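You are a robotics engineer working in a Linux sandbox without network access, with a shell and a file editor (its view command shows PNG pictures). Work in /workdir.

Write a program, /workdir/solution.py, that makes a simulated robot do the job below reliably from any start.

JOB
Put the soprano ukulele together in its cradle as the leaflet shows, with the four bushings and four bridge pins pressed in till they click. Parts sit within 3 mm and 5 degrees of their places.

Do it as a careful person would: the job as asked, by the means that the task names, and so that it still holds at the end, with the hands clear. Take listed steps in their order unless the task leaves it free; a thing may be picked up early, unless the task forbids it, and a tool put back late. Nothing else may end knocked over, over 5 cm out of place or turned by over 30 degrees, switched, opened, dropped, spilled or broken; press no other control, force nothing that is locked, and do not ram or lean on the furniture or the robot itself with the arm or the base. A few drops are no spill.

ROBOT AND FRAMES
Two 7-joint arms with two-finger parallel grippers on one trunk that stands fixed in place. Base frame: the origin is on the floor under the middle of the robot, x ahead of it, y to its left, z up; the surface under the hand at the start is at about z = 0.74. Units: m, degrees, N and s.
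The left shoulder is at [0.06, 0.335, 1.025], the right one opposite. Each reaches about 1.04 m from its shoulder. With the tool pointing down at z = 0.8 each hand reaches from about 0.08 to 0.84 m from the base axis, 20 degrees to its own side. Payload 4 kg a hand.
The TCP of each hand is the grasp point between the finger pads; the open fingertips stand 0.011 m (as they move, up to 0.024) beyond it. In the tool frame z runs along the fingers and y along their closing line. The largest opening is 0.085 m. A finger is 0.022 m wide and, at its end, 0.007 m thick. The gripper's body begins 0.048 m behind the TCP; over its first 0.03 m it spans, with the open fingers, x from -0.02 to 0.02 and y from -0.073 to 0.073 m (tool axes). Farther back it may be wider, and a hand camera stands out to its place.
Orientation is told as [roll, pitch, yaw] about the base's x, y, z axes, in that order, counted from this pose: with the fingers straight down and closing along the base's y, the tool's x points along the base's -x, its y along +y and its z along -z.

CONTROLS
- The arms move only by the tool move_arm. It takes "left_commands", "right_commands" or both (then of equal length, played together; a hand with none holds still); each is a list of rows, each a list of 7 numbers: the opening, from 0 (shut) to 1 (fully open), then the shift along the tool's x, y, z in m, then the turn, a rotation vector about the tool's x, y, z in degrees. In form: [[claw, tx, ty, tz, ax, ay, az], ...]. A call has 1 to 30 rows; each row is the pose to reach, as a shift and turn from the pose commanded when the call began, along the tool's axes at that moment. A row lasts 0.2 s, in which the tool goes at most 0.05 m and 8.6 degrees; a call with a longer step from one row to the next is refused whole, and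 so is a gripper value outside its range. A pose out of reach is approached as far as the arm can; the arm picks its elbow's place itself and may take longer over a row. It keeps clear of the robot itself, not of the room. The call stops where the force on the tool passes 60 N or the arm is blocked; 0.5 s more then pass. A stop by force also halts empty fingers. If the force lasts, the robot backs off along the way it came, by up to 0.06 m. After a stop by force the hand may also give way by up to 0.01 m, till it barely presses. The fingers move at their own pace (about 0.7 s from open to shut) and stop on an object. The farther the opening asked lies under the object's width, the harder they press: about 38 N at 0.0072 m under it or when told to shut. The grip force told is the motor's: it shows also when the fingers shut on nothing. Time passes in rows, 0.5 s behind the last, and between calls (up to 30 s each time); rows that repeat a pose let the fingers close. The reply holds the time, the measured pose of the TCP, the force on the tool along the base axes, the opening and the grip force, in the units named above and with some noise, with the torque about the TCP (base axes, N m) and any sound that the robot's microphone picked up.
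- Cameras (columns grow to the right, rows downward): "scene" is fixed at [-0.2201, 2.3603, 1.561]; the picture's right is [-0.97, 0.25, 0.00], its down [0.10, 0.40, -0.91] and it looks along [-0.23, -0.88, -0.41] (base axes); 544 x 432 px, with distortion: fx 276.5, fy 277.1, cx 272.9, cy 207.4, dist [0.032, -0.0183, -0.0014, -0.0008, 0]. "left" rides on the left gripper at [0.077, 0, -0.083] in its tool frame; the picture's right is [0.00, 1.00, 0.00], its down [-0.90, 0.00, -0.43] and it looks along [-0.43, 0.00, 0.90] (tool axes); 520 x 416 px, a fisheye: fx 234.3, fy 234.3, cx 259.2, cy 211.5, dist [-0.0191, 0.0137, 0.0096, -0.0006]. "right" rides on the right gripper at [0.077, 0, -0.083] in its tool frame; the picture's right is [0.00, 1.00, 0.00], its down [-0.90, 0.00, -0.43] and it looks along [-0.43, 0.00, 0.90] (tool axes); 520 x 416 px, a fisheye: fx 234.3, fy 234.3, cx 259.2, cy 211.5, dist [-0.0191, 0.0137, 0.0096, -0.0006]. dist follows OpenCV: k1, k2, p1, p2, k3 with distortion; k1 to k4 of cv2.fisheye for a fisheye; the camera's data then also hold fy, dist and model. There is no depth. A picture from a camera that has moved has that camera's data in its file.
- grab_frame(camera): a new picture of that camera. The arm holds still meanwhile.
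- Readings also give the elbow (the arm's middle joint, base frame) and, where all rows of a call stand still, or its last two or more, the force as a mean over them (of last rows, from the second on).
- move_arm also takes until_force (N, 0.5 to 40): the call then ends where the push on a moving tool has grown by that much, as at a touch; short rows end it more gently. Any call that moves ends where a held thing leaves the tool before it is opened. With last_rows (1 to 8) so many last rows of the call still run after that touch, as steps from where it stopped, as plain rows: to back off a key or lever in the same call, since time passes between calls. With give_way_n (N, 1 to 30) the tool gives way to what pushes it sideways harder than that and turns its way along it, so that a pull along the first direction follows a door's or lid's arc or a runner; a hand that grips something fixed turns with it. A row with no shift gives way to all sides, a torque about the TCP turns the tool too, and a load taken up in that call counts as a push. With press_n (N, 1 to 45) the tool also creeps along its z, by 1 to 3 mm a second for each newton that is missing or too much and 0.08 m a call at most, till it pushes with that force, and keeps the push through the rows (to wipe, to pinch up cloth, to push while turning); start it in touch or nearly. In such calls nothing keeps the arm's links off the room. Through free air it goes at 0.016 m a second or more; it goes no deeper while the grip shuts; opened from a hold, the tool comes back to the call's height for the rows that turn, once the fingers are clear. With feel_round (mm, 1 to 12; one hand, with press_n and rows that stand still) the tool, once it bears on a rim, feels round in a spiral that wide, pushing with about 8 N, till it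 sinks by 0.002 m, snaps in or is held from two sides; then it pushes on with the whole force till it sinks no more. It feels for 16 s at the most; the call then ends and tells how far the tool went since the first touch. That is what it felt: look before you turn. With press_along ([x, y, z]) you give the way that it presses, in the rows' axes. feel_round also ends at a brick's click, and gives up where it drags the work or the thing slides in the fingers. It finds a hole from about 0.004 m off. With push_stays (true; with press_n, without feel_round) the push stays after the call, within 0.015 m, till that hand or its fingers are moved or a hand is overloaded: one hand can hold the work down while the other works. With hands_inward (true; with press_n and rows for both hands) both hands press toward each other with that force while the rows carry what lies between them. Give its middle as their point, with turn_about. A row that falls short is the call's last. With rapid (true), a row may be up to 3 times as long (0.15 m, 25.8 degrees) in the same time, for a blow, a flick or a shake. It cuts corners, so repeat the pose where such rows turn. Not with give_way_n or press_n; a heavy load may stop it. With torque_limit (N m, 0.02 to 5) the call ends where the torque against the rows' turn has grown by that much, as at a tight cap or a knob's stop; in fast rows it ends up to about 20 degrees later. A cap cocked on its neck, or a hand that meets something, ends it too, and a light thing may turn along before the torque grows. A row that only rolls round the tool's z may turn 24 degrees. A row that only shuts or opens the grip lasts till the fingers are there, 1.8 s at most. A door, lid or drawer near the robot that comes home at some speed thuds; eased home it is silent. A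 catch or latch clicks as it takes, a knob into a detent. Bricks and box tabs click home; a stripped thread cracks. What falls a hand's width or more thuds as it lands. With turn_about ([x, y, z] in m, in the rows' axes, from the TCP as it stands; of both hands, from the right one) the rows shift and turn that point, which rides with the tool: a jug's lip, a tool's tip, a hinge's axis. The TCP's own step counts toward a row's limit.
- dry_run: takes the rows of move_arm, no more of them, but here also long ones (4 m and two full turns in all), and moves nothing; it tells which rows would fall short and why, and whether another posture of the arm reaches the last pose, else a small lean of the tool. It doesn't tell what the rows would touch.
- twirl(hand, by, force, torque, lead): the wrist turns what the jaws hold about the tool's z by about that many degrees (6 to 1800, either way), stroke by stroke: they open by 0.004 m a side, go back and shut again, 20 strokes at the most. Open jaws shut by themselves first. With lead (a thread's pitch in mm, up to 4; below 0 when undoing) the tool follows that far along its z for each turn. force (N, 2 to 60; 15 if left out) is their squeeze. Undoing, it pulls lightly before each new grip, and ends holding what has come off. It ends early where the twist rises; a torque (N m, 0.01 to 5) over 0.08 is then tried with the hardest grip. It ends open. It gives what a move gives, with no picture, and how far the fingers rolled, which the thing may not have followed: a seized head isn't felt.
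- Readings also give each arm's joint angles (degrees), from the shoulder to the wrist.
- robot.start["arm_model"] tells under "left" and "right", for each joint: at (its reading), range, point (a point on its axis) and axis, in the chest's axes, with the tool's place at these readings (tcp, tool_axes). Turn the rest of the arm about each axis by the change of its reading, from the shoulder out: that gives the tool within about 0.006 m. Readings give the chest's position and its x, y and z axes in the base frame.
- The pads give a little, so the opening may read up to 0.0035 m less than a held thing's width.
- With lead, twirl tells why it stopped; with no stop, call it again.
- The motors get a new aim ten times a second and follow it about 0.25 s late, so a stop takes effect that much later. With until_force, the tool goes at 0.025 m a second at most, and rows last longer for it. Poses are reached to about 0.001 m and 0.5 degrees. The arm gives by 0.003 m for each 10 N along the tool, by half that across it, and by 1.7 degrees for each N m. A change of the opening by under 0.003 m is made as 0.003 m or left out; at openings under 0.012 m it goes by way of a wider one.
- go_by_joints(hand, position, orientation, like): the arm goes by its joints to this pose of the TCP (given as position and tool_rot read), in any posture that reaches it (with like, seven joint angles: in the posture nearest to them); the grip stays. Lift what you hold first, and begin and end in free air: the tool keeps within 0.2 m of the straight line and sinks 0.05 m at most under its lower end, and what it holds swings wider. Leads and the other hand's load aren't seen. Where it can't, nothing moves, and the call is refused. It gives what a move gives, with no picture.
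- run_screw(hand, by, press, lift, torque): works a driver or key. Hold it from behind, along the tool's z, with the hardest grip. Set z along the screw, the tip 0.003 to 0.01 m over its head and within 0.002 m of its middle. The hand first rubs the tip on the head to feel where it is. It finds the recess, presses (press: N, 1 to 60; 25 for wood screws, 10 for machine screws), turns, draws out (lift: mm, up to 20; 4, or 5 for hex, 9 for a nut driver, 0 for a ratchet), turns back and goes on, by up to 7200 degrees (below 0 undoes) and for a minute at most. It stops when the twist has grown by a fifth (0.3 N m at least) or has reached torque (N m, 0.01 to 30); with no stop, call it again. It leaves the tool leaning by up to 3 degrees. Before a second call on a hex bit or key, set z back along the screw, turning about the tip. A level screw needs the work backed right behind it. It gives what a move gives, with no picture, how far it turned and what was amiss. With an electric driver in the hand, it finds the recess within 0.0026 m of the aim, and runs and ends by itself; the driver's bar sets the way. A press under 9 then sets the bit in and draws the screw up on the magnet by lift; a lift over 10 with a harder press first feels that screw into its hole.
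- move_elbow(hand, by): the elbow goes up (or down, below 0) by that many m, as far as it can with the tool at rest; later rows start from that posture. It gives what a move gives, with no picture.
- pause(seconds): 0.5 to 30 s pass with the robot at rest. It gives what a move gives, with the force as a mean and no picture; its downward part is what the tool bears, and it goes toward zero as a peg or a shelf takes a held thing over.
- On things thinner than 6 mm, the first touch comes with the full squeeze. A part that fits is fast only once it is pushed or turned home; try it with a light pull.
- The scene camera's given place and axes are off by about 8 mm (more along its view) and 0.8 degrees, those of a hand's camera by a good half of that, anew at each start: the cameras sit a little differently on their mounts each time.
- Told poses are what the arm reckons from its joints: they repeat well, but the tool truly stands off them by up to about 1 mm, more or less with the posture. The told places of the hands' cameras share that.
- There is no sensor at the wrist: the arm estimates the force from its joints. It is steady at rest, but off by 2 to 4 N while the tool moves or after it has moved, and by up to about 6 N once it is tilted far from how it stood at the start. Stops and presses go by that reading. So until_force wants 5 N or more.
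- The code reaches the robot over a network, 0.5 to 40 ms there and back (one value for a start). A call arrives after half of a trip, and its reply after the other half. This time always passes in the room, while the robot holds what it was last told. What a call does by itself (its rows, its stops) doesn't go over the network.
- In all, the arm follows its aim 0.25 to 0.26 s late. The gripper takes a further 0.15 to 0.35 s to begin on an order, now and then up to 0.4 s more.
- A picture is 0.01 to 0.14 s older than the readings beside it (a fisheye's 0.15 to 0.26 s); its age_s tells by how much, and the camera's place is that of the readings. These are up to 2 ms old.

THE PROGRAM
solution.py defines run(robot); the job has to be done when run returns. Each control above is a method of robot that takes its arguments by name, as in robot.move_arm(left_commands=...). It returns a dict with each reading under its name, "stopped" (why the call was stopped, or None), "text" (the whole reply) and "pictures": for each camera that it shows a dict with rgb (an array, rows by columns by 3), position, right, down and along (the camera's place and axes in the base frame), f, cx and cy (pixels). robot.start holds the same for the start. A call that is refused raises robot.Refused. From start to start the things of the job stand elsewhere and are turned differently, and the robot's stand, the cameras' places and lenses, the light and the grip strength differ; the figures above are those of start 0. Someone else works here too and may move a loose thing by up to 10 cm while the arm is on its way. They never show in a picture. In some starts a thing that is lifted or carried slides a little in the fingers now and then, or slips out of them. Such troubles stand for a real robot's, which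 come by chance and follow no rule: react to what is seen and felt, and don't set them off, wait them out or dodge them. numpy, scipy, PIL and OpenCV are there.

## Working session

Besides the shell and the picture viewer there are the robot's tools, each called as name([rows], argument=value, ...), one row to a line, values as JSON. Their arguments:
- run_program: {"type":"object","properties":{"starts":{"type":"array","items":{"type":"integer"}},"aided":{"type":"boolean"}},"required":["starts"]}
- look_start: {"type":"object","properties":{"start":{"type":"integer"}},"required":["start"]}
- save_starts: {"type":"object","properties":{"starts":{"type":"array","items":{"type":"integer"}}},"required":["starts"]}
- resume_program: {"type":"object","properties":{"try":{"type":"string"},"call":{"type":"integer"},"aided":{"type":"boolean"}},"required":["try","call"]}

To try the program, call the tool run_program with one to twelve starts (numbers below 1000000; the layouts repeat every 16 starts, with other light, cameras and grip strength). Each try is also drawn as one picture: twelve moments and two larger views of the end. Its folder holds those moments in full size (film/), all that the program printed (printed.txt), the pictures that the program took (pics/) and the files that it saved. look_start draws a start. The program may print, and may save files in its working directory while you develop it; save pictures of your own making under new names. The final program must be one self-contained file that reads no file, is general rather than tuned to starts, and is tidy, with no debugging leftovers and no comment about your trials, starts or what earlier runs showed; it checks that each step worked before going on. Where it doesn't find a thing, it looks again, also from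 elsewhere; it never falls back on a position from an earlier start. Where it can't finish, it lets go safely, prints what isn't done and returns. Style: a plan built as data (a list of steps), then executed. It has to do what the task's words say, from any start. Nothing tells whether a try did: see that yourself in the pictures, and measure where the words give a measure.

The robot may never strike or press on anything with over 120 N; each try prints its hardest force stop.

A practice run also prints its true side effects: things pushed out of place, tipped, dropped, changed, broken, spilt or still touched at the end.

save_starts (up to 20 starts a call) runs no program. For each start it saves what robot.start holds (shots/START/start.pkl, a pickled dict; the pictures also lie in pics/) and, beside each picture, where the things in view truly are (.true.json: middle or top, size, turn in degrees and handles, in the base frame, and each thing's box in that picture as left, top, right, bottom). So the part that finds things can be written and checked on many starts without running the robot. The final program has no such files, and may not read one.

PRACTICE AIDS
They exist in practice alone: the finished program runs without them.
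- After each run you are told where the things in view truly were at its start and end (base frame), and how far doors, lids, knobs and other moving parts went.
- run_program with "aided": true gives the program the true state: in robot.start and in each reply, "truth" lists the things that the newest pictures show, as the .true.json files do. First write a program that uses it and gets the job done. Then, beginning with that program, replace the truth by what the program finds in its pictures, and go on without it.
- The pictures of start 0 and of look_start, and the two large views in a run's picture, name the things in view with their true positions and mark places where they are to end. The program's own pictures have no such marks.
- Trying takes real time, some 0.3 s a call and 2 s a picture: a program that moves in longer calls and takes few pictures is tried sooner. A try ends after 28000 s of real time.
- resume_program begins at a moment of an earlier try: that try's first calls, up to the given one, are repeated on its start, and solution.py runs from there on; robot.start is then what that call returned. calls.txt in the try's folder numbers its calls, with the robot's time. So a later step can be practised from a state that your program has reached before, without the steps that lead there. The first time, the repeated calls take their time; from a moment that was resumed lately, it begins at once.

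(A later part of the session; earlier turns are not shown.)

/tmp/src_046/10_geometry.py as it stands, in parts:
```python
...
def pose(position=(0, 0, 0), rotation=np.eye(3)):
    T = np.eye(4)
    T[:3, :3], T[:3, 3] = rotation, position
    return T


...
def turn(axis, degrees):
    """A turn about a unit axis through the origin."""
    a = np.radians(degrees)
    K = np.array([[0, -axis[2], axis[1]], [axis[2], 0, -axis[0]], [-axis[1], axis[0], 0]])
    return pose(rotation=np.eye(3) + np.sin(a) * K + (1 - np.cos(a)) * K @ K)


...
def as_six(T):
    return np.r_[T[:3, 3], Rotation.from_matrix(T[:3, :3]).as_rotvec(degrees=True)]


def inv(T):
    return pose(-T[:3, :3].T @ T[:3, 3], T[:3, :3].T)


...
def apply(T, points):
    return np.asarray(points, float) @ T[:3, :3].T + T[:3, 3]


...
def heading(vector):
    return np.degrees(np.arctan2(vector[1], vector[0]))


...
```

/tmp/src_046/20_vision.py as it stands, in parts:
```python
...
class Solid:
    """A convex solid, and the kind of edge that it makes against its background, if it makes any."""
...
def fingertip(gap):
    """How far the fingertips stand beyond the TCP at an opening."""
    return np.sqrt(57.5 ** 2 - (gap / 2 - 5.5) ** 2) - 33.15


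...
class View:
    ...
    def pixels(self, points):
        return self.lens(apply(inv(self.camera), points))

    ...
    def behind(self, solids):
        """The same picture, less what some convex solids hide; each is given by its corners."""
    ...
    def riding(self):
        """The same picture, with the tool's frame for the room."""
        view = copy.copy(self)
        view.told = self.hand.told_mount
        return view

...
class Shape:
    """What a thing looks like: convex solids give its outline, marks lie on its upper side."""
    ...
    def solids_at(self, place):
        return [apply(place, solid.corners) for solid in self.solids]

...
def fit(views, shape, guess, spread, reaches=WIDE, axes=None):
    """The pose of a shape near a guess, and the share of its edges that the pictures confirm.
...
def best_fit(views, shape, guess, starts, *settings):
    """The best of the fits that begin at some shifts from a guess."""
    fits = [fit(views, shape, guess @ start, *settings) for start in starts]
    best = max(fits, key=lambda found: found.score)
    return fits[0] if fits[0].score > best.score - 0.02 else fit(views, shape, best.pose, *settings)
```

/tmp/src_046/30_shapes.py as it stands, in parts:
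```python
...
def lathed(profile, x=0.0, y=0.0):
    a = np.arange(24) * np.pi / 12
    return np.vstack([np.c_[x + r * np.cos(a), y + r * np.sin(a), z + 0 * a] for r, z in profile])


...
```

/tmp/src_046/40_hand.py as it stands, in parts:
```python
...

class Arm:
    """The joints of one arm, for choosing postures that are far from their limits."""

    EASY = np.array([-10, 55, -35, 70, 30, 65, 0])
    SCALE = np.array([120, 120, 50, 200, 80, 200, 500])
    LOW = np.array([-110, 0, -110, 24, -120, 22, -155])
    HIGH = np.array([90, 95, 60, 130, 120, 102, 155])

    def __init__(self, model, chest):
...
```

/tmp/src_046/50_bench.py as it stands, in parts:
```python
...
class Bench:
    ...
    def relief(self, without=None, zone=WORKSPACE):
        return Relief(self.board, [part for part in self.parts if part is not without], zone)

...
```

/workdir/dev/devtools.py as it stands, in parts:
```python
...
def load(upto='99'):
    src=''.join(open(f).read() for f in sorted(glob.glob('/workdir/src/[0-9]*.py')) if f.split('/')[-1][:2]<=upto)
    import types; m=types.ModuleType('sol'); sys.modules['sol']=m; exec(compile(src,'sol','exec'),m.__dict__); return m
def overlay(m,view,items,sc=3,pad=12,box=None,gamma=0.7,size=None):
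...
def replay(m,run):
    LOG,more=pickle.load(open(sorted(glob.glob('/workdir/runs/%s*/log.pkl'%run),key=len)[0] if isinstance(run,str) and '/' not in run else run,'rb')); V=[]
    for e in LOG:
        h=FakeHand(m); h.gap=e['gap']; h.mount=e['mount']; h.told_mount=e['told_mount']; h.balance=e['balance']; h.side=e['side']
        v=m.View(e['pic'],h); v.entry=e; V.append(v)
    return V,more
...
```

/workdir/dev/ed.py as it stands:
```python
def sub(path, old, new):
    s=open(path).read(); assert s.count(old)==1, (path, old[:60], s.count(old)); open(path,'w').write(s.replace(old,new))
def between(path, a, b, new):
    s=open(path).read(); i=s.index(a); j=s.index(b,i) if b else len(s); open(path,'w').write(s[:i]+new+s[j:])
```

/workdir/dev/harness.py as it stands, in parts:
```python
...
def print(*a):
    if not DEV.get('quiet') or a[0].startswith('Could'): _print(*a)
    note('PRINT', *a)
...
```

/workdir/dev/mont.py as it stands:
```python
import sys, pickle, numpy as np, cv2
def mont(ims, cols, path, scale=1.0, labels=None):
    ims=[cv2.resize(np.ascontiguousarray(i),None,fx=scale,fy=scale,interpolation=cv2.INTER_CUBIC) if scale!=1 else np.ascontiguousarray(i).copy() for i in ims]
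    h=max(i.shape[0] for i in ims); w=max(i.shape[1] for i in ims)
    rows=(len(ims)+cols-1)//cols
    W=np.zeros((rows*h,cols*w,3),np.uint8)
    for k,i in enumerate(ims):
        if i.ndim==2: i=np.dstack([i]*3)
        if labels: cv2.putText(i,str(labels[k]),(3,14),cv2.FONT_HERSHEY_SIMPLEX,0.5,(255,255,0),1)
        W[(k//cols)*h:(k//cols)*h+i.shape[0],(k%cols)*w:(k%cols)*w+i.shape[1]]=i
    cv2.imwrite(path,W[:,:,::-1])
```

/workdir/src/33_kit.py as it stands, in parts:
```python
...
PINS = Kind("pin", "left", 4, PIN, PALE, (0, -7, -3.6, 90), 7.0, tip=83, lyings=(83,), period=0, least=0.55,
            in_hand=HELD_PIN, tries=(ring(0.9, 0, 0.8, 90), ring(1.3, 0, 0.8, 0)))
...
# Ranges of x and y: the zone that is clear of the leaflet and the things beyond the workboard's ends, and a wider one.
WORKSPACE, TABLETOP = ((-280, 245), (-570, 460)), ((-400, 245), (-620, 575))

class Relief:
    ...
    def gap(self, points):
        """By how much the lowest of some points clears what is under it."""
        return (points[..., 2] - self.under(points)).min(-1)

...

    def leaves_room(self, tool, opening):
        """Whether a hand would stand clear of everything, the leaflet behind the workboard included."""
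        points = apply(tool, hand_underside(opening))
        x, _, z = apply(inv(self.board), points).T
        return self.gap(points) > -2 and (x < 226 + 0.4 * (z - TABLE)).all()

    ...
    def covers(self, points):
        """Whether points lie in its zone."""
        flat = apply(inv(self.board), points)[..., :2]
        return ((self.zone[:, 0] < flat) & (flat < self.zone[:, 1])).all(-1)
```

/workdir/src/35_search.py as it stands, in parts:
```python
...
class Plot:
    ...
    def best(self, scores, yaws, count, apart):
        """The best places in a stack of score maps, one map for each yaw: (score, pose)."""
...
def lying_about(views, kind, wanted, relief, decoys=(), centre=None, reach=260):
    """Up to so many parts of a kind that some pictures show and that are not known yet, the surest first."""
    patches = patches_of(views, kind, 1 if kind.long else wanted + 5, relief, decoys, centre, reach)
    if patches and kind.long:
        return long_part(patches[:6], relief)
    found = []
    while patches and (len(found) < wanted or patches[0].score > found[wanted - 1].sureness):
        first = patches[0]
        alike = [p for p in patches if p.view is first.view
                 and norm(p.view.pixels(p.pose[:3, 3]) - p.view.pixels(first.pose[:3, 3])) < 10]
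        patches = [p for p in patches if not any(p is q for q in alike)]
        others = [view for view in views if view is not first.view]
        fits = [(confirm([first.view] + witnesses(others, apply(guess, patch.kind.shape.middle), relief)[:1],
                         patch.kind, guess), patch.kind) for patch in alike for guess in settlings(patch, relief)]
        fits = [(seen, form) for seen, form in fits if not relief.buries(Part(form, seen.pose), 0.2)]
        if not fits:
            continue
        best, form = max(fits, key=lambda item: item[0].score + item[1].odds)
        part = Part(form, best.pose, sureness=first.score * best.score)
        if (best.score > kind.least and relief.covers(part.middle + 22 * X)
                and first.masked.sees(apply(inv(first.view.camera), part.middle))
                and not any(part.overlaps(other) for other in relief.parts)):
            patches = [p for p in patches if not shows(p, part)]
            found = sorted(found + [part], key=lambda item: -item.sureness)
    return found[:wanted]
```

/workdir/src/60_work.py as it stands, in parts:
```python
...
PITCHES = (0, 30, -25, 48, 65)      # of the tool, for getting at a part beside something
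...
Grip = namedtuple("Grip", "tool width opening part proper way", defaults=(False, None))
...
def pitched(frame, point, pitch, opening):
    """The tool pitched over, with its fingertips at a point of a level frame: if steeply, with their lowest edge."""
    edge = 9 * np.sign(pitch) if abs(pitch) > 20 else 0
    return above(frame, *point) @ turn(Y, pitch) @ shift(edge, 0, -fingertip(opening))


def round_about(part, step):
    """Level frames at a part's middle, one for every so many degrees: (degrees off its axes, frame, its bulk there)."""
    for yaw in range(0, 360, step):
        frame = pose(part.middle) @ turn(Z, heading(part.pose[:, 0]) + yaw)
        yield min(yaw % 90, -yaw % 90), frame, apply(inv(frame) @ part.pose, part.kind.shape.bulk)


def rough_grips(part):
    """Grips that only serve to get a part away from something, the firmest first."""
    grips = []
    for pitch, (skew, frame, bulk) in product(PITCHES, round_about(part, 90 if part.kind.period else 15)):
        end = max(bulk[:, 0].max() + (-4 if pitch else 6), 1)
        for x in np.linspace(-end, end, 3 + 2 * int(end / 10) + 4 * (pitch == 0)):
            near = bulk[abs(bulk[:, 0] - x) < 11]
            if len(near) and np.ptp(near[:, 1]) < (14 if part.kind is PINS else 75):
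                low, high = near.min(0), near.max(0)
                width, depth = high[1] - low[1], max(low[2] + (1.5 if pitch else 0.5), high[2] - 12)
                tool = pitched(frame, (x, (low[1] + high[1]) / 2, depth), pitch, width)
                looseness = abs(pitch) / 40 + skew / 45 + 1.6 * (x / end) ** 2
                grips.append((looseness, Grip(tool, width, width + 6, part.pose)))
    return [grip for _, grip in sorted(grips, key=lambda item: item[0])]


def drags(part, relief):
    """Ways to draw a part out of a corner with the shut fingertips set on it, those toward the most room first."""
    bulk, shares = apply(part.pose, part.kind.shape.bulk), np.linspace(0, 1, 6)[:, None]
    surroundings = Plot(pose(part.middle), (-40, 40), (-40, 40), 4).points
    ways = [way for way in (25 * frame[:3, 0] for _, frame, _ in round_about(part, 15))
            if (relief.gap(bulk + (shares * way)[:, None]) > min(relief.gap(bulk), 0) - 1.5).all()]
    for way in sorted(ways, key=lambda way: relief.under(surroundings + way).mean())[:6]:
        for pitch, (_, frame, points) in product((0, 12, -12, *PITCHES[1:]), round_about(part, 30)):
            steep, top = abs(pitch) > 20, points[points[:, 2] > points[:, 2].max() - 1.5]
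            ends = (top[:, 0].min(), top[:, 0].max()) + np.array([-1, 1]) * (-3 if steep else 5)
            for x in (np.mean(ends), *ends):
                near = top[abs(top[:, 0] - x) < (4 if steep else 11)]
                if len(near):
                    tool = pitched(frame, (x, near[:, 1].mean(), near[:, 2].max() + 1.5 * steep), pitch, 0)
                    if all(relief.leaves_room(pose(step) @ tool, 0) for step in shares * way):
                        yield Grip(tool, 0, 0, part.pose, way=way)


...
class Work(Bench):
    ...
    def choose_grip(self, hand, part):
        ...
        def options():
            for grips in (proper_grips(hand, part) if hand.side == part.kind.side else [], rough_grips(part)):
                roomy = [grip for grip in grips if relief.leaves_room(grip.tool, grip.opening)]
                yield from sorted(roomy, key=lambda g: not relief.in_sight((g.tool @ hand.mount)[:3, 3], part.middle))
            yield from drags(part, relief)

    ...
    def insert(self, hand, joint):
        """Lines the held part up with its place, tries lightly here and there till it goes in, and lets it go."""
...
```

```bash
cd /workdir; cp -r src /tmp/src_048; cat > /tmp/e.py <<'EOF'
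import sys; sys.path.insert(0,'dev')
from ed import *
W='src/60_work.py'; K='src/33_kit.py'; H='src/40_hand.py'; S='src/35_search.py'; B='src/50_bench.py'
between(W,'def round_about(','def drags(','''def round_about(part, step):
    """Level frames at a part's middle, or a pin's ball: (degrees off its axes, frame, its bulk there)."""
    for yaw in range(0, 360, step):
        frame = pose(part.pose[:3, 3] if part.kind is PINS else part.middle) @ turn(Z, heading(part.pose[:, 0]) + yaw)
        yield min(yaw % 90, -yaw % 90), frame, apply(inv(frame) @ part.pose, part.kind.shape.bulk)


def rough_grips(part):
    """Grips that only serve to get a part away from something, the firmest first."""
    grips = []
    for pitch, (skew, frame, bulk) in product(PITCHES, round_about(part, 90 if part.kind.period else 15)):
        end = max(bulk[:, 0].max() + (-4 if pitch else 6), 1) if part.kind.period else 1 if pitch else 8
        places = list(np.linspace(-end, end, 3 + 2 * int(end / 10) + 4 * (pitch == 0)))
        if part.kind is PINS and np.ptp(bulk[:, 1]) < 8:
            places += [along * np.sign(bulk[:, 0].mean()) for along in ((2,) if pitch else (11, 14, 17, 20))]
        for x in places:
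            near = bulk[abs(bulk[:, 0] - x) < 11]
            if len(near) and np.ptp(near[:, 1]) < (14 if part.kind is PINS and pitch else 75):
                low, high = near.min(0), near.max(0)
                width, depth = high[1] - low[1], max(low[2] + (1.5 if pitch else 0.5), high[2] - 12)
                tool = pitched(frame, (x, (low[1] + high[1]) / 2, depth), pitch, width)
                looseness = abs(pitch) / 40 + skew / 45 + 1.2 * min(abs(x) / end, 1.3) ** 2
                grips.append((looseness, Grip(tool, width, width + 6, part.pose)))
    return [grip for _, grip in sorted(grips, key=lambda item: item[0])]


''')
sub(W,"if all(relief.leaves_room(pose(step) @ tool, 0) for step in shares * way):","if all(relief.leaves_room(pose(step) @ tool, 0, 0.5) for step in shares * way):")
sub(W,"roomy = [grip for grip in grips if relief.leaves_room(grip.tool, grip.opening)]",
"""roomy = [grip for grip in grips if relief.leaves_room(grip.tool, grip.opening)
                         and relief.gap(apply(grip.tool, between_pads(grip.opening))) > -2]""")
sub(K,"def leaves_room(self, tool, opening):","def leaves_room(self, tool, opening, margin=-2):")
sub(K,"return self.gap(points) > -2 and (x <","return self.gap(points) > margin and (x <")
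sub(K,"((-400, 245), (-620, 575))","((-400, 245), (-620, 505))")
sub(H,"class Arm:",'''def between_pads(opening):
    """Points, in the tool's frame, that the pads sweep through beside what they close on."""
    return np.array(list(product((-11, -7, 7, 11), np.linspace(-opening / 2, opening / 2, 9),
                                 fingertip(opening) - np.array([0, 12, 24]))))


class Arm:''')
sub(S,"""        if (best.score > kind.least and relief.covers(part.middle + 22 * X)""","""        if (best.score > kind.least and part.sureness > 0.22 and relief.covers(part.middle + 22 * X)""")
EOF
python3 /tmp/e.py; dev/build.sh 90; cat dev/devtools.py | head -50; cat dev/t_stock.py | head -40; cat dev/r_drop.py dev/r_plant.py
```

```text
2068 solution.py
import sys, glob, pickle, numpy as np, cv2
sys.path.insert(0,'/workdir/dev')
from mont import mont
np.set_printoptions(precision=2,suppress=True,linewidth=170)
def load(upto='99'):
    src=''.join(open(f).read() for f in sorted(glob.glob('/workdir/src/[0-9]*.py')) if f.split('/')[-1][:2]<=upto)
    import types; m=types.ModuleType('sol'); sys.modules['sol']=m; exec(compile(src,'sol','exec'),m.__dict__); return m
def overlay(m,view,items,sc=3,pad=12,box=None,gamma=0.7,size=None):
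    pts=[]
    for shape,T in items:
        place=m.inv(view.camera)@T
        for e in shape.edges(m.inv(place)[:3,3]):
            if len(e.points)==0: continue
            L=m.apply(place,e.points); pts.append(view.lens(L)[view.sees(L)])
    px=np.vstack(pts) if pts else np.zeros((0,2))
    if box is None and len(px)==0: box=(0,0,519,415)
    if box is None: lo=np.maximum(px.min(0)-pad,0).astype(int); hi=np.minimum(px.max(0)+pad,[519,415]).astype(int)
    else: lo,hi=np.array(box[:2]),np.array(box[2:])
    if size: sc=size/max(hi-lo)
    im=cv2.resize((255*(view.rgb[lo[1]:hi[1],lo[0]:hi[0]]/255.)**gamma).astype(np.uint8),None,fx=sc,fy=sc,interpolation=cv2.INTER_CUBIC)
    for q in ((px-lo+0.5)*sc-0.5): cv2.circle(im,(int(round(q[0]*16)),int(round(q[1]*16))),9,(0,255,255),-1,cv2.LINE_AA,4)
    return im
class FakeHand:
    def __init__(s,m,cal=None):
        s.told_mount=m.pose((76.8,0,-83),np.array([[0,1,0],[-0.90259,0,-0.43051],[-0.43051,0,0.90259]]).T)
        s.mount=s.told_mount@m.nudge(np.r_[cal[:3]*1000,np.degrees(cal[3:])]) if cal is not None else s.told_mount
        s.gap=85.; s.balance=np.ones(3)
def survey(m):
    S=pickle.load(open('/workdir/runs/004_start3/survey.pkl','rb')); p,c,dp=pickle.load(open('/workdir/dev/geo3.pkl','rb'))
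    H={k:FakeHand(m,c[k]) for k in c}; D={}
    for s in S:
        H[s['side']].gap=s['gap']*1000; v=m.View(s['pic'],H[s['side']]); D[s['name']]=v
        if s['name'] in dp: v.told=m.pose(dp[s['name']][:3])@v.told@m.nudge(np.r_[0,0,0,np.degrees(dp[s['name']][3:]/1000)])
    return D
def shapefit(m,views,make,par,free,reaches=(4,3,2,2,2),verbose=True,sig=3):
    """make(par)->(shape,T); shape parameters by re-matching: point motion from solids' corners is approximated by nearest outline"""
    par=dict(par)
    for reach in reaches:
        shape,T=make(par); rows=[]; rs=[]; ws=[]
        alts=[make({**par,k:par[k]+0.05}) for k in free]
        for v in views:
            place=m.inv(v.camera)@T
            P,q,n,w=m.match_edges(v,shape,place,reach)
            if len(P)==0: continue
            px=v.lens(m.apply(place,P)); r=((px-q)*n).sum(1); J=[]
            for sh,T2 in alts:
                pl=m.inv(v.camera)@T2; E=sh.edges(m.inv(pl)[:3,3])
                P2=v.lens(m.apply(pl,np.vstack([e.points for e in E])))
                k=np.linalg.norm(px[:,None]-P2[None],axis=2).argmin(1); d=((P2[k]-px)*n).sum(1)
                J.append(np.where(abs(d)<0.4,d,0)/0.05)
"""replays the first surveys: t_stock.py RUNS"""
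import sys,re,glob,time,os; sys.path.insert(0,'dev')
from t_search import *
def stock(run):
    f='cache/%s_survey.pkl'%run
    if not os.path.exists(f):
        L,more=pickle.load(open('runs/%s/log.pkl'%run,'rb')); n=next(i for i,e in enumerate(L) if e['side']=='right'); pickle.dump((L[n-4:n]+L[n+4:n+8],more),open(f,'wb'))
    V,_=replay(m,f); st=pickle.load(open('runs/%s/state_06.pkl'%run,'rb'))
    w=m.Work.__new__(m.Work); w.board=st['board']; w.parts=[]; w.doubts=[]; w.views=V; t0=time.time()
    if len(sys.argv)>2: m.in_holders=lambda *a:[]
    w.take_stock(); s='%-12s %2.0fs '%(run,time.time()-t0)
    for k in m.KINDS:
        T={tuple(t['centre']):t for v in V for t in v.entry['truth'] if t['name']==TN.get(k.name,k.name)}
        if w.missing(k): s+=' MISSING %s'%k.name
        for p in w.loose(k):
            d,t=min(((p.middle-np.array(c)*1000,t) for c,t in T.items()),key=lambda i:m.norm(i[0]))
            if m.norm(d)>4 or p.kind is not k or (p.sureness<1 and k is not m.PINS and len(sys.argv)<3) or p.sureness<0.3: s+=' [%s%d %s %.2f ang %s/%d]'%(k.name,k.forms.index(p.kind),d.round(),p.sureness,m.Rotation.from_matrix(p.pose[:3,:3]).as_euler('yxz',degrees=True).round(1),t['tilt'])
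    return s
if __name__=='__main__':
    runs=[f.split('/')[1] for r in sys.argv[1].split(',') for f in sorted(glob.glob('runs/%s*/state_06.pkl'%r))]
    with Pool(2) as P: print('\n'.join(P.map_async(stock,runs,1).get(570)))
def run(robot):
    rng = np.random.default_rng(int(abs(sum(robot.start['left_position'])) * 1e4) + SEED)
    DEV['drop'] = {k: rng.integers(0, top, n).tolist() for k, (n, top) in PLAN.items()}
    DEV['skip'] = SKIP; DEV['quiet'] = True; note('DROPS', DEV['drop'])
    dev_run(robot, None, 0, LAST)
SEED = 2
PLAN = {'the neck': (1, 16), 'the fretboard': (2, 16), 'the nut': (1, 16), 'bushing 1': (2, 14), 'the bridge': (1, 16), 'the saddle': (2, 14), 'pin 1': (2, 30)}
SKIP, LAST = (11, 12, 13), 16
def run(robot):
    rng = np.random.default_rng(int(abs(sum(robot.start['left_position'])) * 1e4) + SEED); u = rng.uniform; s = lambda: rng.choice([-1, 1])
    DEV['drop'] = {
        'the neck': [(u(60, 120), u(-230, -200), -5)],
        'the fretboard': [(u(95, 115), u(-40, 20), 5)],
        'the nut': [(s() * u(28, 40), u(-260, -200), 5)],
        'bushing 1': [(s() * u(10, 40), u(-350, -270), 10) for _ in range(2)],
        'the bridge': [(u(40, 90), u(165, 190), 5)],
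        'the saddle': [(u(-40, 30), u(162, 172), 5)],
        'pin 1': [(u(-50, 50), u(160, 170), 5) for _ in range(2)]}
    DEV['skip'] = SKIP; DEV['quiet'] = True; note('DROPS', DEV['drop'])
    dev_run(robot, None, 0, LAST)
SEED = 2
SKIP, LAST = (), 22
```

```bash
cd /workdir; ls -t dev | head -8; f=$(ls -t dev/*.py | head -3); for x in $f; do echo "## $x"; head -40 $x; done; grep -n "hold" runs/048*/notes.txt | cut -c1-170 | head -30; grep -n "def replay" -A14 dev/t_search.py
```

```text
t.py
e.py
dig.py
r_plant.py
harness.py
t_tune.py
r_drop.py
t_room.py
## dev/t.py
from devtools import *
m=load(); V,more=replay(m,'048'); k=[i for i,v in enumerate(V) if any(f[0]=='hold' for f in v.entry.get('fits',[]))][0]
ims=[]
for v in V[k-7:k+1]:
    T=V[k].entry['fits'][0][2]; H=m.inv(V[k].tool)@T; q=v.pixels(m.apply(v.tool@H,(0,0,-8))).astype(int)
    ims.append(overlay(m,v,[],size=390,box=(q[0]-50,q[1]-50,q[0]+50,q[1]+50)))
mont(ims,4,'/workdir/v/a.png')
## dev/e.py
def _line_up(self, hand, joint, taken):
    base = self.tool_at(hand, joint, joint.entry + 10); seat = self.seat_of(joint); x0 = joint.seat[0, 3]
    self.go(hand, self.upright(base)); spots = [base @ shift(0, y, z) for y, z in ((30, -82), (-30, -76))]
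    spots += [pose(self.board[:3, :3] @ (x - x0, y - 112, z)) @ base for x, y, z in ((14, 92, 3), (-14, 88, 3), (42, 115, 3), (-42, 115, 3), (0, 100, 18), (0, 112, 25))]
    V = []
    for s in spots:
        hand.move(s, settle=3); V.append(hand.look())
    H = []
    for vs in ([V[0], V[1]], [V[2], V[3]], [V[4], V[5]], [V[6], V[7]], V[0:1], V[1:2], V[2:3], V[3:4], V[6:7], V[7:8]):
        self.measure_hold(hand, taken, vs); H.append(apply(hand.held, (0, 0, -20)))
    note('HOLDS', ' '.join(str((h - H[0]).round(1)) for h in H[1:]))
    hand.held = taken
    return _old(self, hand, joint, taken)
_old = Work.line_up; Work.line_up = _line_up
def run(robot):
    dev_run(robot, RUN, 16, 19)
RUN = '041_start13'
## dev/dig.py
"""dig.py RUN STEP [N]: compact story of a step"""
import sys,re,glob
for f in sorted(glob.glob('runs/%s*/notes.txt'%sys.argv[1])):
    steps=[int(s) for s in sys.argv[2].split(',')]; N=int(sys.argv[3]) if len(sys.argv)>3 else 14; step=-1; out=[]
    for l in open(f):
        g=re.search(r'==== step (\d+)',l)
        if g: step=int(g.group(1))
        if step not in steps: continue
        n,t,r=l[:4].strip(),l[5:11],re.sub(r'\s+',' ',l[12:]).strip().replace('[ ','[').replace('. ',' ').replace('.]',']')
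        if r.startswith(('SEARCH','STOCK','BELIEF')):
            r=re.sub(r' views.*','',r).replace('SEARCH','S').replace('BELIEF','B').replace("'",'')
            if r.count('): (')>2 and '[]' not in r:
                import numpy as np
                b=np.array([float(x) for x in re.search(r'\[(-?\d+) (-?\d+) (-?\d+)\]',r).groups()]); T=eval(r[r.index('{'):r.index('}')+1]); k=min(T,key=lambda k:np.linalg.norm(k-b))
                r=r[:r.index('{')]+str((k,T[k]))+r[r.index('}')+1:]
            if r.startswith('B') and out and out[-1].startswith('B') and r[:25]==out[-1][:25]: continue
            out.append(r[:150])
        elif r.startswith('PRINT'): out.append('! '+r.split(':',1)[-1][:40])
        elif r.startswith(('grip','drag ')): out.append(n+' '+re.sub(r'(\.\d)\d',r'\1',r))
        elif r.startswith('> stopped') and 'touch' not in r and 'push' not in r: out.append(r[:70])
        elif r.startswith(('RECOV','====')): out.append(r[:22])
    print('##',f.split('/')[1],len(out)); print('\n'.join('  '+o for o in out[:N]))
6: 482  637.1 hold pin [ 0.08 -0.16 -0.    0.   -3.65  0.06] [0.47 0.56] #8
7: 482  637.1 hold pin [ 0.08  0.28 -0.01 -0.19 -5.1  -4.38] [0.44 0.47] #8
8: 482  637.1 hold pin [ 0.08 -0.02  0.   -0.01 -5.08 -0.19] [0.2  0.21] #8
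9: 482  637.1 hold pin [  0.1    0.39  -0.03  -0.68 -21.41  -6.14] [0.26 0.3 ] #8
10: 482  637.1 hold pin [ 0.15 -0.1   0.    0.01 -3.89  0.16] [0.47] #8
11: 482  637.1 hold pin [ 0.01 -0.11 -0.    0.01 -3.51  0.22] [0.57] #8
12: 482  637.1 hold pin [ -0.05   0.35  -0.03  -0.25 -21.67  -3.84] [0.31] #8
13: 482  637.1 hold pin [ 0.14 -0.07  0.   -0.   -4.8  -0.01] [0.19] #8
14: 482  637.1 hold pin [ 0.08 -0.06  0.   -0.   -5.3  -0.  ] [0.22] #8
15: 482  637.1 hold pin [  0.02   0.12  -0.01  -0.2  -18.46  -2.2 ] [0.34] #8
17: 486  641.1 hold pin [-0.3  -0.28 -0.   -0.01 -4.88 -0.13] [0.47 0.61] #10
57: 621  858.2 hold pin [ 0.49 -0.3  -0.   -0.02 -8.97 -0.5 ] [0.54 0.51] #35
58: 621  858.2 hold pin [ 0.5   0.57 -0.04 -0.69 -8.76 -5.74] [0.29 0.3 ] #35
59: 621  858.2 hold pin [ 0.57  0.42  0.   -0.19 -0.55 -4.42] [0.39 0.4 ] #35
60: 621  858.2 hold pin [  0.4    0.56  -0.02  -0.43 -23.33  -4.61] [0.36 0.42] #35
61: 621  858.2 hold pin [ 0.52 -0.21 -0.01 -0.02 -9.14 -0.49] [0.49] #35
62: 621  858.2 hold pin [ 0.45 -0.19 -0.   -0.   -8.79 -0.09] [0.5] #35
63: 621  858.2 hold pin [ 0.52  0.49 -0.01 -0.17 -7.51 -3.79] [0.44] #35
64: 621  858.2 hold pin [ 0.52  0.57 -0.03 -0.57 -9.94 -5.04] [0.29] #35
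65: 621  858.2 hold pin [ 0.64  0.46 -0.06 -0.18  6.62 -5.06] [0.26] #35
66: 621  858.2 hold pin [  0.36   0.61  -0.01  -0.33 -22.38  -4.07] [0.45] #35
68: 625  862.5 hold pin [ 0.51 -0.24 -0.01 -0.01 -8.95 -0.28] [0.53 0.54] #37
109: 750 1064.7 hold pin [ 0.69 -0.22 -0.    0.01 -8.45  0.28] [0.59 0.54] #59
110: 750 1064.7 hold pin [ 0.63  0.62 -0.02 -0.59 -7.81 -6.17] [0.33 0.35] #59
111: 750 1064.7 hold pin [ 0.1   0.6  -0.   -0.16  0.48 -3.65] [0.41 0.4 ] #59
112: 750 1064.7 hold pin [ -0.44   0.46  -0.01  -0.77 -16.54  -6.32] [0.36 0.4 ] #59
113: 750 1064.7 hold pin [ 0.79 -0.16 -0.    0.01 -8.81  0.2 ] [0.58] #59
114: 750 1064.7 hold pin [ 0.58 -0.15 -0.    0.02 -8.09  0.48] [0.57] #59
115: 750 1064.7 hold pin [ 0.5  -0.05  0.01 -0.   -4.77 -0.01] [0.19] #59
116: 750 1064.7 hold pin [ 0.64 -0.05  0.01 -0.   -4.43 -0.01] [0.19] #59
```

```bash
cd /workdir; OMP_NUM_THREADS=1 python3 dev/t_stock.py 041 2>&1 | cut -c1-200
```

```text
041_start0   14s  [neck0 [ 0.  1. -1.] 0.72 ang [ -1.9   4.6 -84.8]/4]
041_start11  10s 
041_start12   7s 
041_start13  11s 
041_start14   8s 
041_start15   7s 
041_start2   17s  [neck0 [-0.  0. -1.] 0.70 ang [ 0.7  4.8 89.3]/4]
041_start4    9s 
041_start5   13s  [neck0 [-1. -0.  0.] 0.70 ang [  -0.3    4.7 -179.6]/4]
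041_start7   14s  [neck0 [-1.  0. -2.] 0.77 ang [ -0.8   4.6 -83. ]/4]
041_start8   14s  MISSING pin
041_start9    7s 
```

```bash
cd /workdir; grep -h "pin" runs/041_start8/notes.txt | head -4 | cut -c1-260; grep -rn "def replay" -A14 dev/devtools.py; cat > dev/t_pin.py <<'EOF'
import sys; sys.path.insert(0,'dev')
from devtools import *
m=load(); V,more=replay(m,'048'); K=[i for i,v in enumerate(V) if sum(f[0]=='hold' for f in v.entry.get('fits',[]))>5]
print(K)
def model(mix,kind,r0=2.0,r1=1.7,L=21.6,ball=(m.RED,m.RISE)):
    return m.Shape([m.Solid(m.PIN_BALL,*ball), m.Solid(m.lathed([(3.45,0),(3.45,-5)])), m.Solid(m.lathed([(r0,-3),(r1,-L+2.2),(1.4,-L+.8),(0.7,-L)]),mix,kind)],spacing=0.5)
def hold(views,taken,shape):
    return m.best_fit([v.riding() for v in views],shape,taken,[m.turn(m.X,t) for t in (5,0,10)],[1.5,0.2,0.15,0,4,1],(4,3,2,2),m.pose(taken[:3,3]))
ims=[]
for k in K:
    f=V[k].entry['fits'][0]; taken=m.inv(V[k].tool)@f[3]; ref=hold(V[k-7:k-5],taken,m.HELD_PIN); tip=m.apply(ref.pose,(0,0,-20))
    for name,sh in dict(red=model(m.RED,m.RISE),red2=model(m.RED,m.RISE,1.85,1.55,21.2),wood=model((1,0,-1),m.RISE),wood2=model((0.5,0.5,-1),m.RISE,1.85,1.55,21.2)).items():
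        out=[]
        for vs in ((2,3),(2,),(3,),(4,5),(6,),(7,)):
            s=hold([V[k-7+i] for i in vs],taken,sh); out.append('%s %.2f'%((m.apply(s.pose,(0,0,-20))-tip).round(1),s.score))
        print(name.ljust(6),' '.join(out))
    for i in (0,2,3,4,6):
        v=V[k-7+i]; q=v.pixels(m.apply(v.tool@ref.pose,(0,0,-8))).astype(int)
        ims.append(overlay(m,v,[(model(m.RED,m.RISE),v.tool@ref.pose)] if i in(0,2) else [],size=310,box=(q[0]-40,q[1]-40,q[0]+40,q[1]+40)))
mont(ims,5,'/workdir/v/a.png')
EOF
OMP_NUM_THREADS=1 python3 dev/t_pin.py
```

```text
  65  102.8 [('pin', [-25.0, -93.0, -51.0], np.float64(0.59)), ('pin', [-105.0, 294.0, -64.0], np.float64(0.54)), ('pin', [-79.0, 320.0, -64.0], np.float64(0.52)), ('pin', [62.0, 293.0, -64.0], np.float64(0.37))]
  71  123.0 examine pin [-0.02  0.03  0.    0.02 -0.11 -0.02] [0.86] #16
  71  123.0 BELIEF pin [-16. -90. -52.] yaw -65 sure 0.58 truth ((-16, -90, -51), (180, 83)) #16
 455  621.9 ==== step 16 fit pin 1 real 422
71:def replay(m,run):
72-    LOG,more=pickle.load(open(sorted(glob.glob('/workdir/runs/%s*/log.pkl'%run),key=len)[0] if isinstance(run,str) and '/' not in run else run,'rb')); V=[]
73-    for e in LOG:
74-        h=FakeHand(m); h.gap=e['gap']; h.mount=e['mount']; h.told_mount=e['told_mount']; h.balance=e['balance']; h.side=e['side']
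75-        v=m.View(e['pic'],h); v.entry=e; V.append(v)
76-    return V,more
77-def surveyed(m,k):
78-    f=glob.glob('/workdir/runs/01[78]_start%d/log.pkl'%k)[0]; V,more=replay(m,f); things={}
79-    for v in V:
80-        for t in v.entry['truth'] or []:
81-            if t['centre'] not in [u['centre'] for u in things.get(t['name'],[])]: things.setdefault(t['name'],[]).append(t)
82-    return V,more,things
83-def ortho(m,views,frame,xr,yr,cell):
84-    P=m.Plot(frame,xr,yr,cell); best=np.full(P.points.shape[:2],9e9); out=np.zeros(P.points.shape)
85-    for v in views:
[8, 35, 59, 89]
red    [0.1 0.1 0.9] 0.83 [0.1 0.1 1. ] 0.77 [0.2 0.1 0.8] 0.90 [0.1 0.1 1. ] 0.85 [0.1 0.2 1. ] 0.89 [0.1 0.1 0.9] 0.88
red2   [0.1 0.2 0.5] 0.97 [0.  0.3 0.6] 0.97 [0.1 0.2 0.4] 0.97 [0.  0.2 0.6] 0.97 [0.  0.2 0.5] 0.97 [0.1 0.2 0.5] 0.97
wood   [ 0.1 -0.2  1. ] 0.63 [ 0.1 -0.1  1. ] 0.62 [ 0.2 -0.3  0.7] 0.62 [ 0.1 -0.2  1. ] 0.58 [ 0.1 -0.1  1.1] 0.67 [ 0.1 -0.1  0.9] 0.66
wood2  [ 0.1 -0.   0.6] 0.69 [0.  0.  0.6] 0.72 [ 0.2 -0.1  0.5] 0.65 [0.1 0.  0.7] 0.68 [0.1 0.  0.7] 0.81 [0.1 0.1 0.6] 0.87
red    [ 0.  -0.   0.9] 0.70 [-0.  -0.   0.9] 0.71 [ 0.  -0.1  1. ] 0.73 [ 0.1 -0.   0.8] 0.77 [ 0.  -0.   0.9] 0.92 [ 0.  -0.   0.8] 0.95
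red2   [-0.   0.2  0.4] 0.94 [-0.   0.1  0.5] 0.94 [0.  0.1 0.5] 0.94 [0.  0.2 0.3] 0.92 [0.  0.1 0.5] 0.92 [0.  0.  0.4] 0.95
wood   [ 0.1 -0.3  1. ] 0.64 [ 0.  -0.4  0.9] 0.63 [0.  0.3 1.4] 0.59 [ 0.1 -0.4  0.6] 0.61 [0.  0.5 1.2] 0.57 [ 0.1 -0.5  0.7] 0.65
wood2  [ 0.3 -0.   3.6] 0.65 [ 0.2 -0.   3. ] 0.67 [ 0.  -0.2  0.7] 0.60 [ 0.1 -0.2  0.3] 0.58 [ 0.1 -0.2  1.1] 0.65 [ 0.  -0.   0.5] 0.70
red    [-0.1  0.1  0.9] 0.86 [-0.1  0.1  0.9] 0.86 [-0.   0.1  1. ] 0.88 [-0.8  0.2  1.6] 0.79 [-1.1  0.2  0.8] 0.88 [-0.9  0.2  0.6] 0.98
red2   [-0.1  0.2  0.3] 0.98 [-0.2  0.2  0.3] 0.98 [-0.   0.2  0.3] 0.99 [-0.8  0.2  1.1] 0.90 [-1.1  0.3  0.3] 0.98 [-1.   0.2  0.1] 0.98
wood   [-0.  -0.2  0.5] 0.61 [-0.1 -0.2  0.5] 0.62 [ 0.2 -0.1  2.9] 0.64 [-0.8 -0.1  1.6] 0.49 [-1.  -0.2  0.6] 0.64 [-0.4  0.   4.8] 0.70
wood2  [-0.1 -0.   0.3] 0.67 [-0.1 -0.   0.3] 0.63 [ 0.1 -0.1  2.5] 0.66 [-0.8  0.1  1.3] 0.55 [-1.1  0.   0.4] 0.71 [-0.6  0.1  4.2] 0.82
red    [ 0.2 -0.   4.3] 0.83 [-0.1 -0.1  1.6] 0.79 [ 0.3 -0.1  5.3] 0.83 [ 0.2 -0.1  4.6] 0.79 [-0.1 -0.2  1.4] 0.83 [-0.  -0.2  1.4] 0.75
red2   [-0.1  0.   0.7] 0.97 [-0.1  0.   0.8] 0.96 [-0.1 -0.1  0.8] 0.96 [-0.1  0.   0.8] 0.95 [-0.1 -0.   0.7] 0.96 [-0.  -0.1  0.8] 0.95
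wood   [ 0.  -0.5  0.9] 0.59 [-0.  -0.5  1. ] 0.60 [ 0.  -0.6  0.8] 0.59 [ 0.  -0.6  0.9] 0.56 [-0.  -0.6  1.7] 0.62 [-0.  -0.6  1.2] 0.64
wood2  [ 0.1 -0.2  3.5] 0.55 [-0.1 -0.2  2.4] 0.54 [ 0.4 -0.3  5.7] 0.53 [ 0.1 -0.5  0.3] 0.51 [-0.1 -0.4  2.5] 0.63 [-0.  -0.4  1.3] 0.62
```

View /workdir/v/a.png

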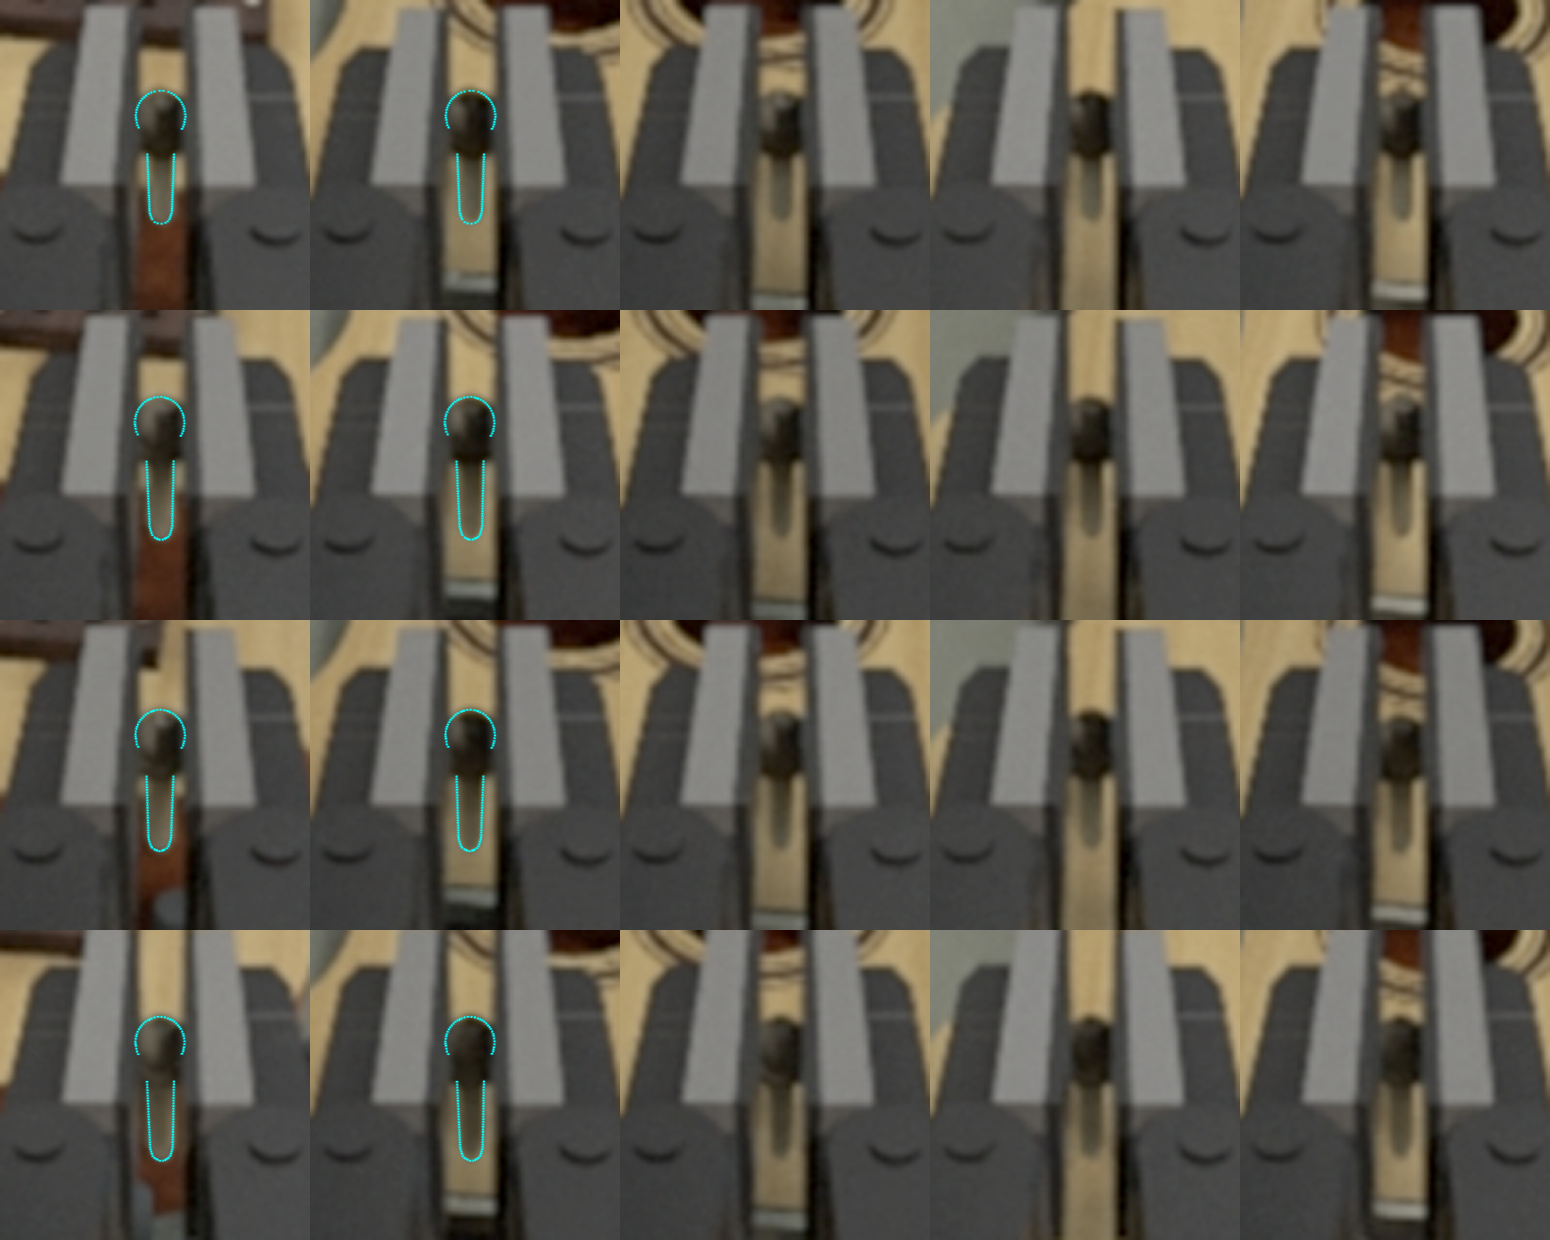

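```bash
cd /workdir; cat > dev/t_base.py <<'EOF'
import sys; sys.path.insert(0,'dev')
from devtools import *
from multiprocessing import Pool
cv2.setNumThreads(0); m=load()
def one(f):
    V,more=replay(m,f); out=[]
    for k,v in enumerate(V):
        fits=v.entry.get('fits',[]); h=[x for x in fits if x[0]=='hold']; b=[x for x in fits if x[0]=='base']
        if not(h and b and h[0][1] in('nut','bushing')): continue
        if not any(x[0]=='hold' for x in V[k-1].entry.get('fits',[])) or any(x[0]=='base' for x in V[k-1].entry.get('fits',[])): continue
        kind=m.NUTS if h[0][1]=='nut' else m.BUSHINGS; H=m.inv(v.tool)@h[0][2]; guess=b[0][3]
        vs=[u.behind(kind.shape.solids_at(u.tool@H)) for u in (V[k-1],v)]
        s2=m.fit(vs,m.HEAD,guess,[1.5,1.5,.7,.1,.1,.5]); s1=m.fit(vs[1:],m.HEAD,guess,[1.5,1.5,.7,.1,.1,.5])
        p=m.apply(m.inv(s2.pose),h[0][2][:3,3])*(1,1,0); d=m.apply(s1.pose,p)-m.apply(s2.pose,p)
        out.append((kind.name,np.r_[d,m.heading(s1.pose[:,0])-m.heading(s2.pose[:,0]),s1.score,s2.score]))
    return out
if __name__=='__main__':
    with Pool(2) as P: R=sum(P.map(one,sorted(glob.glob('runs/041_*/log.pkl')),1),[])
    for n in('nut','bushing'):
        a=np.array([r for k,r in R if k==n]); print(n,len(a),'mean',a.mean(0),'sd',a.std(0),'max',abs(a).max(0),'min',a.min(0)[4:])
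EOF
OMP_NUM_THREADS=1 python3 dev/t_base.py; cat > dev/t.py <<'EOF'
import sys; sys.path.insert(0,'dev')
from devtools import *
m=load(); V,more=replay(m,'048'); K=[8,35,59,89]
st=pickle.load(open('runs/048_start13/state_17.pkl','rb')); guess=[T for n,T,f in st['parts'] if n=='bridge'][0]
for k in K:
    H=m.inv(V[k].tool)@V[k].entry['fits'][0][2]; b=[x for x in V[k+3].entry.get('fits',[]) if x[0]=='base']; 
    j=next(i for i in range(k+1,k+6) if any(x[0]=='base' for x in V[i].entry.get('fits',[]))); guess=[x for x in V[j].entry['fits'] if x[0]=='base'][0][3]; out=[]
    for vs in ((k-7,k-6,j),(k-3,k-2,j),(k-3,j),(k-2,j),(j,),(k-1,j)):
        s=m.fit([V[i].behind(m.PINS.shape.solids_at(V[i].tool@H)) for i in vs],m.BRIDGE,guess,[1.5,1.5,.7,.1,.1,.5]); out.append('%s %.2f'%(m.as_six(m.inv(guess)@s.pose)[[0,1,2,5]].round(1),s.score))
    print(' '.join(out))
EOF
OMP_NUM_THREADS=1 python3 dev/t.py; grep -h lowered runs/048*/notes.txt | cut -c1-60
```

```text
nut 13 mean [ 0.1  -0.11 -0.06 -0.09  0.63  0.75] sd [0.4  0.18 0.32 0.11 0.02 0.04] max [1.25 0.53 0.87 0.28 0.67 0.8 ] min [0.59 0.64]
bushing 48 mean [ 0.11 -0.01  0.08 -0.    0.62  0.72] sd [0.29 0.21 0.31 0.19 0.09 0.06] max [0.89 0.85 0.72 0.57 0.81 0.89] min [0.45 0.63]
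[-0.3 -0.5  0.2 -0.1] 0.67 [-0.1  2.4  0.  -0.1] 0.48 [ 1.8  2.1 -0.3 -0.1] 0.45 [-0.2  2.1  0.1  0.3] 0.43 [-0.1 -0.4 -0.  -0.2] 0.59 [-0.3 -0.4  0.  -0.2] 0.59
[-0.1 -0.8 -0.3  0. ] 0.66 [ 1.   1.6 -1.2 -0.5] 0.53 [ 1.2  2.4 -0.5 -0.1] 0.49 [-0.3  2.1  0.1  0. ] 0.41 [-0.3 -0.2 -0.1 -0.1] 0.75 [-0.3 -0.2 -0.1 -0.1] 0.71
[ 0.3 -1.6 -0.  -0.2] 0.61 [ 1.3  0.9 -1.4 -0.2] 0.51 [ 1.7 -1.1 -0.   0. ] 0.31 [ 0.3 -1.6 -0.4 -0.1] 0.45 [ 0.5 -1.1  0.   0. ] 0.72 [ 0.4 -0.8  0.3  0. ] 0.69
[-0.6 -1.5 -0.  -0.5] 0.51 [-0.5  2.3  0.5 -0.5] 0.49 [-0.6 -0.7 -0.4  0.2] 0.46 [-0.5  0.4  0.3  0.6] 0.43 [-0.6 -0.6 -0.4  0.2] 0.84 [-0.5 -0.9 -0.6  0.1] 0.61
 494  650.4 lowered 0 0.80 0 6.82 [-0.9  3.7 10.3] [ 6.82 -0
 633  871.7 lowered 0 0.80 0 8.59 [-1.7  3.9 10. ] [ 8.58  0
 765 1080.5 lowered 0 0.80 0 6.76 [-1.8  4.2 11.2] [ 6.76 -0
 935 1382.6 lowered 0 0.80 0 6.53 [-2.3  3.  12.2] [ 6.46 -0
```

```bash
cd /workdir; cat dev/pecks.py | head -30; python3 dev/pecks.py 041 2>&1 | cut -c1-200 | head -30
```

```text
import sys,glob,re
from collections import defaultdict
D=defaultdict(list)
for pat in sys.argv[1].split(','):
  for f in sorted(glob.glob('/workdir/runs/%s*/notes.txt'%pat)):
    step=None; cur=[]
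    for l in list(open(f))+['0 0 ==== step 99 x real']:
        if '==== step' in l:
            if cur: D[step].append(f.split('/')[-2].replace('_start','s')+' '+' '.join(cur))
            step=re.sub(r'\d','',l.split('step')[1].split('real')[0]).replace('fit','').replace('the','').strip(); cur=[]
        elif ' lowered ' in l:
            w=l.split('lowered')[1].split('[')[0].split(); cur.append('(%s)%.1f'%(','.join('%g'%round(float(a),1) for a in w[:-1]),float(w[-1])))
        elif 'PRINT' in l: cur.append('!'+l.split(':')[-1].strip()[:14].replace(' ','_'))
for k,v in D.items():
    if len(sys.argv)>2 and k not in sys.argv[2].split(','): continue
    print('==',k)
    easy=[x for x in v if len(x.split())==2]
    print('  first try:',len(easy),' '.join(x.split(')')[-1] for x in easy))
    for x in v:
        if x not in easy: print('  ',x[:330])
== neck
  first try: 10 -0.1 -0.1 -0.2 0.0 0.6 0.1 0.1 0.3 -0.1 0.1
   041s5 !the_right_hand !it_is_not_wher (0,0,0)0.3
   041s7 !it_slipped_out (0,0,0)0.2
== fretboard
  first try: 10 0.4 0.5 0.2 2.0 1.8 0.3 1.0 2.2 1.6 0.6
   041s14 (0,0,0)5.7 (1.1,0,0)5.7 (-1.1,0,0)1.4
   041s2 (0,0,0)5.8 (1.1,0,0)6.8 (-1.1,0,0)4.0
== nut
  first try: 7 1.4 1.7 0.9 1.3 1.6 1.9 1.9
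   041s15 (0,-0.2,0)8.5 (0,0.2,0)8.5 (0,-0.2,0.9)8.5 (0,-0.7,0)4.5 (0,0.2,0.9)8.5 (0,0.7,0)8.4 (0,-0.2,-0.9)8.4 (0,-0.7,0.9)3.8 (0,-1.1,0)3.1 (0,0.2,-0.9)8.5 (0,0.7,0.9)8.2 (0,-0.7,-0.9)3.1 (0,-0.2,0)
   041s2 (0,-0.2,0)8.8 (0,0.2,0)8.8 (0,-0.2,0.9)8.8 (0,-0.7,0)2.9
   041s7 (0,-0.2,0)2.3 (0,0.2,0)8.0 (0,-0.2,0.9)2.2
   041s8 (0,-0.2,0)8.1 (0,0.2,0)8.3 (0,-0.2,0.9)8.2 (0,-0.7,0)2.0
   041s9 !it_slipped_out (0,-0.2,0)1.3
== bushing
  first try: 42 1.7 2.0 2.1 2.2 1.8 1.8 1.6 2.3 2.6 1.7 2.2 2.4 1.8 1.7 1.9 1.4 2.6 1.9 2.0 1.6 1.4 1.9 1.7 1.9 1.4 1.8 1.8 1.6 1.8 1.1 1.2 2.0 1.9 2.4 1.9 1.5 2.0 1.6 1.9 2.6 2.4 2.1
   041s11 !it_slipped_out (-0.5,0,0)2.2
   041s13 (-0.5,0,0)15.7 (-1.6,0,0)15.6 (0.6,-0,0)2.3
   041s14 (-0.5,0,0)14.6 (-1.6,0,0)5.5
   041s2 (-0.5,0,0)15.2 (-1.6,0,0)15.4 (0.6,-0,0)2.4
   041s2 (-0.5,0,0)15.7 (-1.6,0,0)15.7 (0.6,-0,0)2.3
   041s2 (-0.5,0,0)15.8 (-1.6,0,0)15.9 (0.6,-0,0)2.1
== bridge
  first try: 10 0.2 -0.4 -0.5 0.2 0.9 0.2 0.2 -0.2 0.4 0.1
   041s5 !it_slipped_out (0,0,0)0.2
   041s7 !it_slipped_out (0,0,0)-0.0
== saddle
  first try: 5 0.7 0.3 0.1 0.3 0.2
   041s0 (-0.2,0,0)5.7 (-0.2,0.5,0)1.1
```

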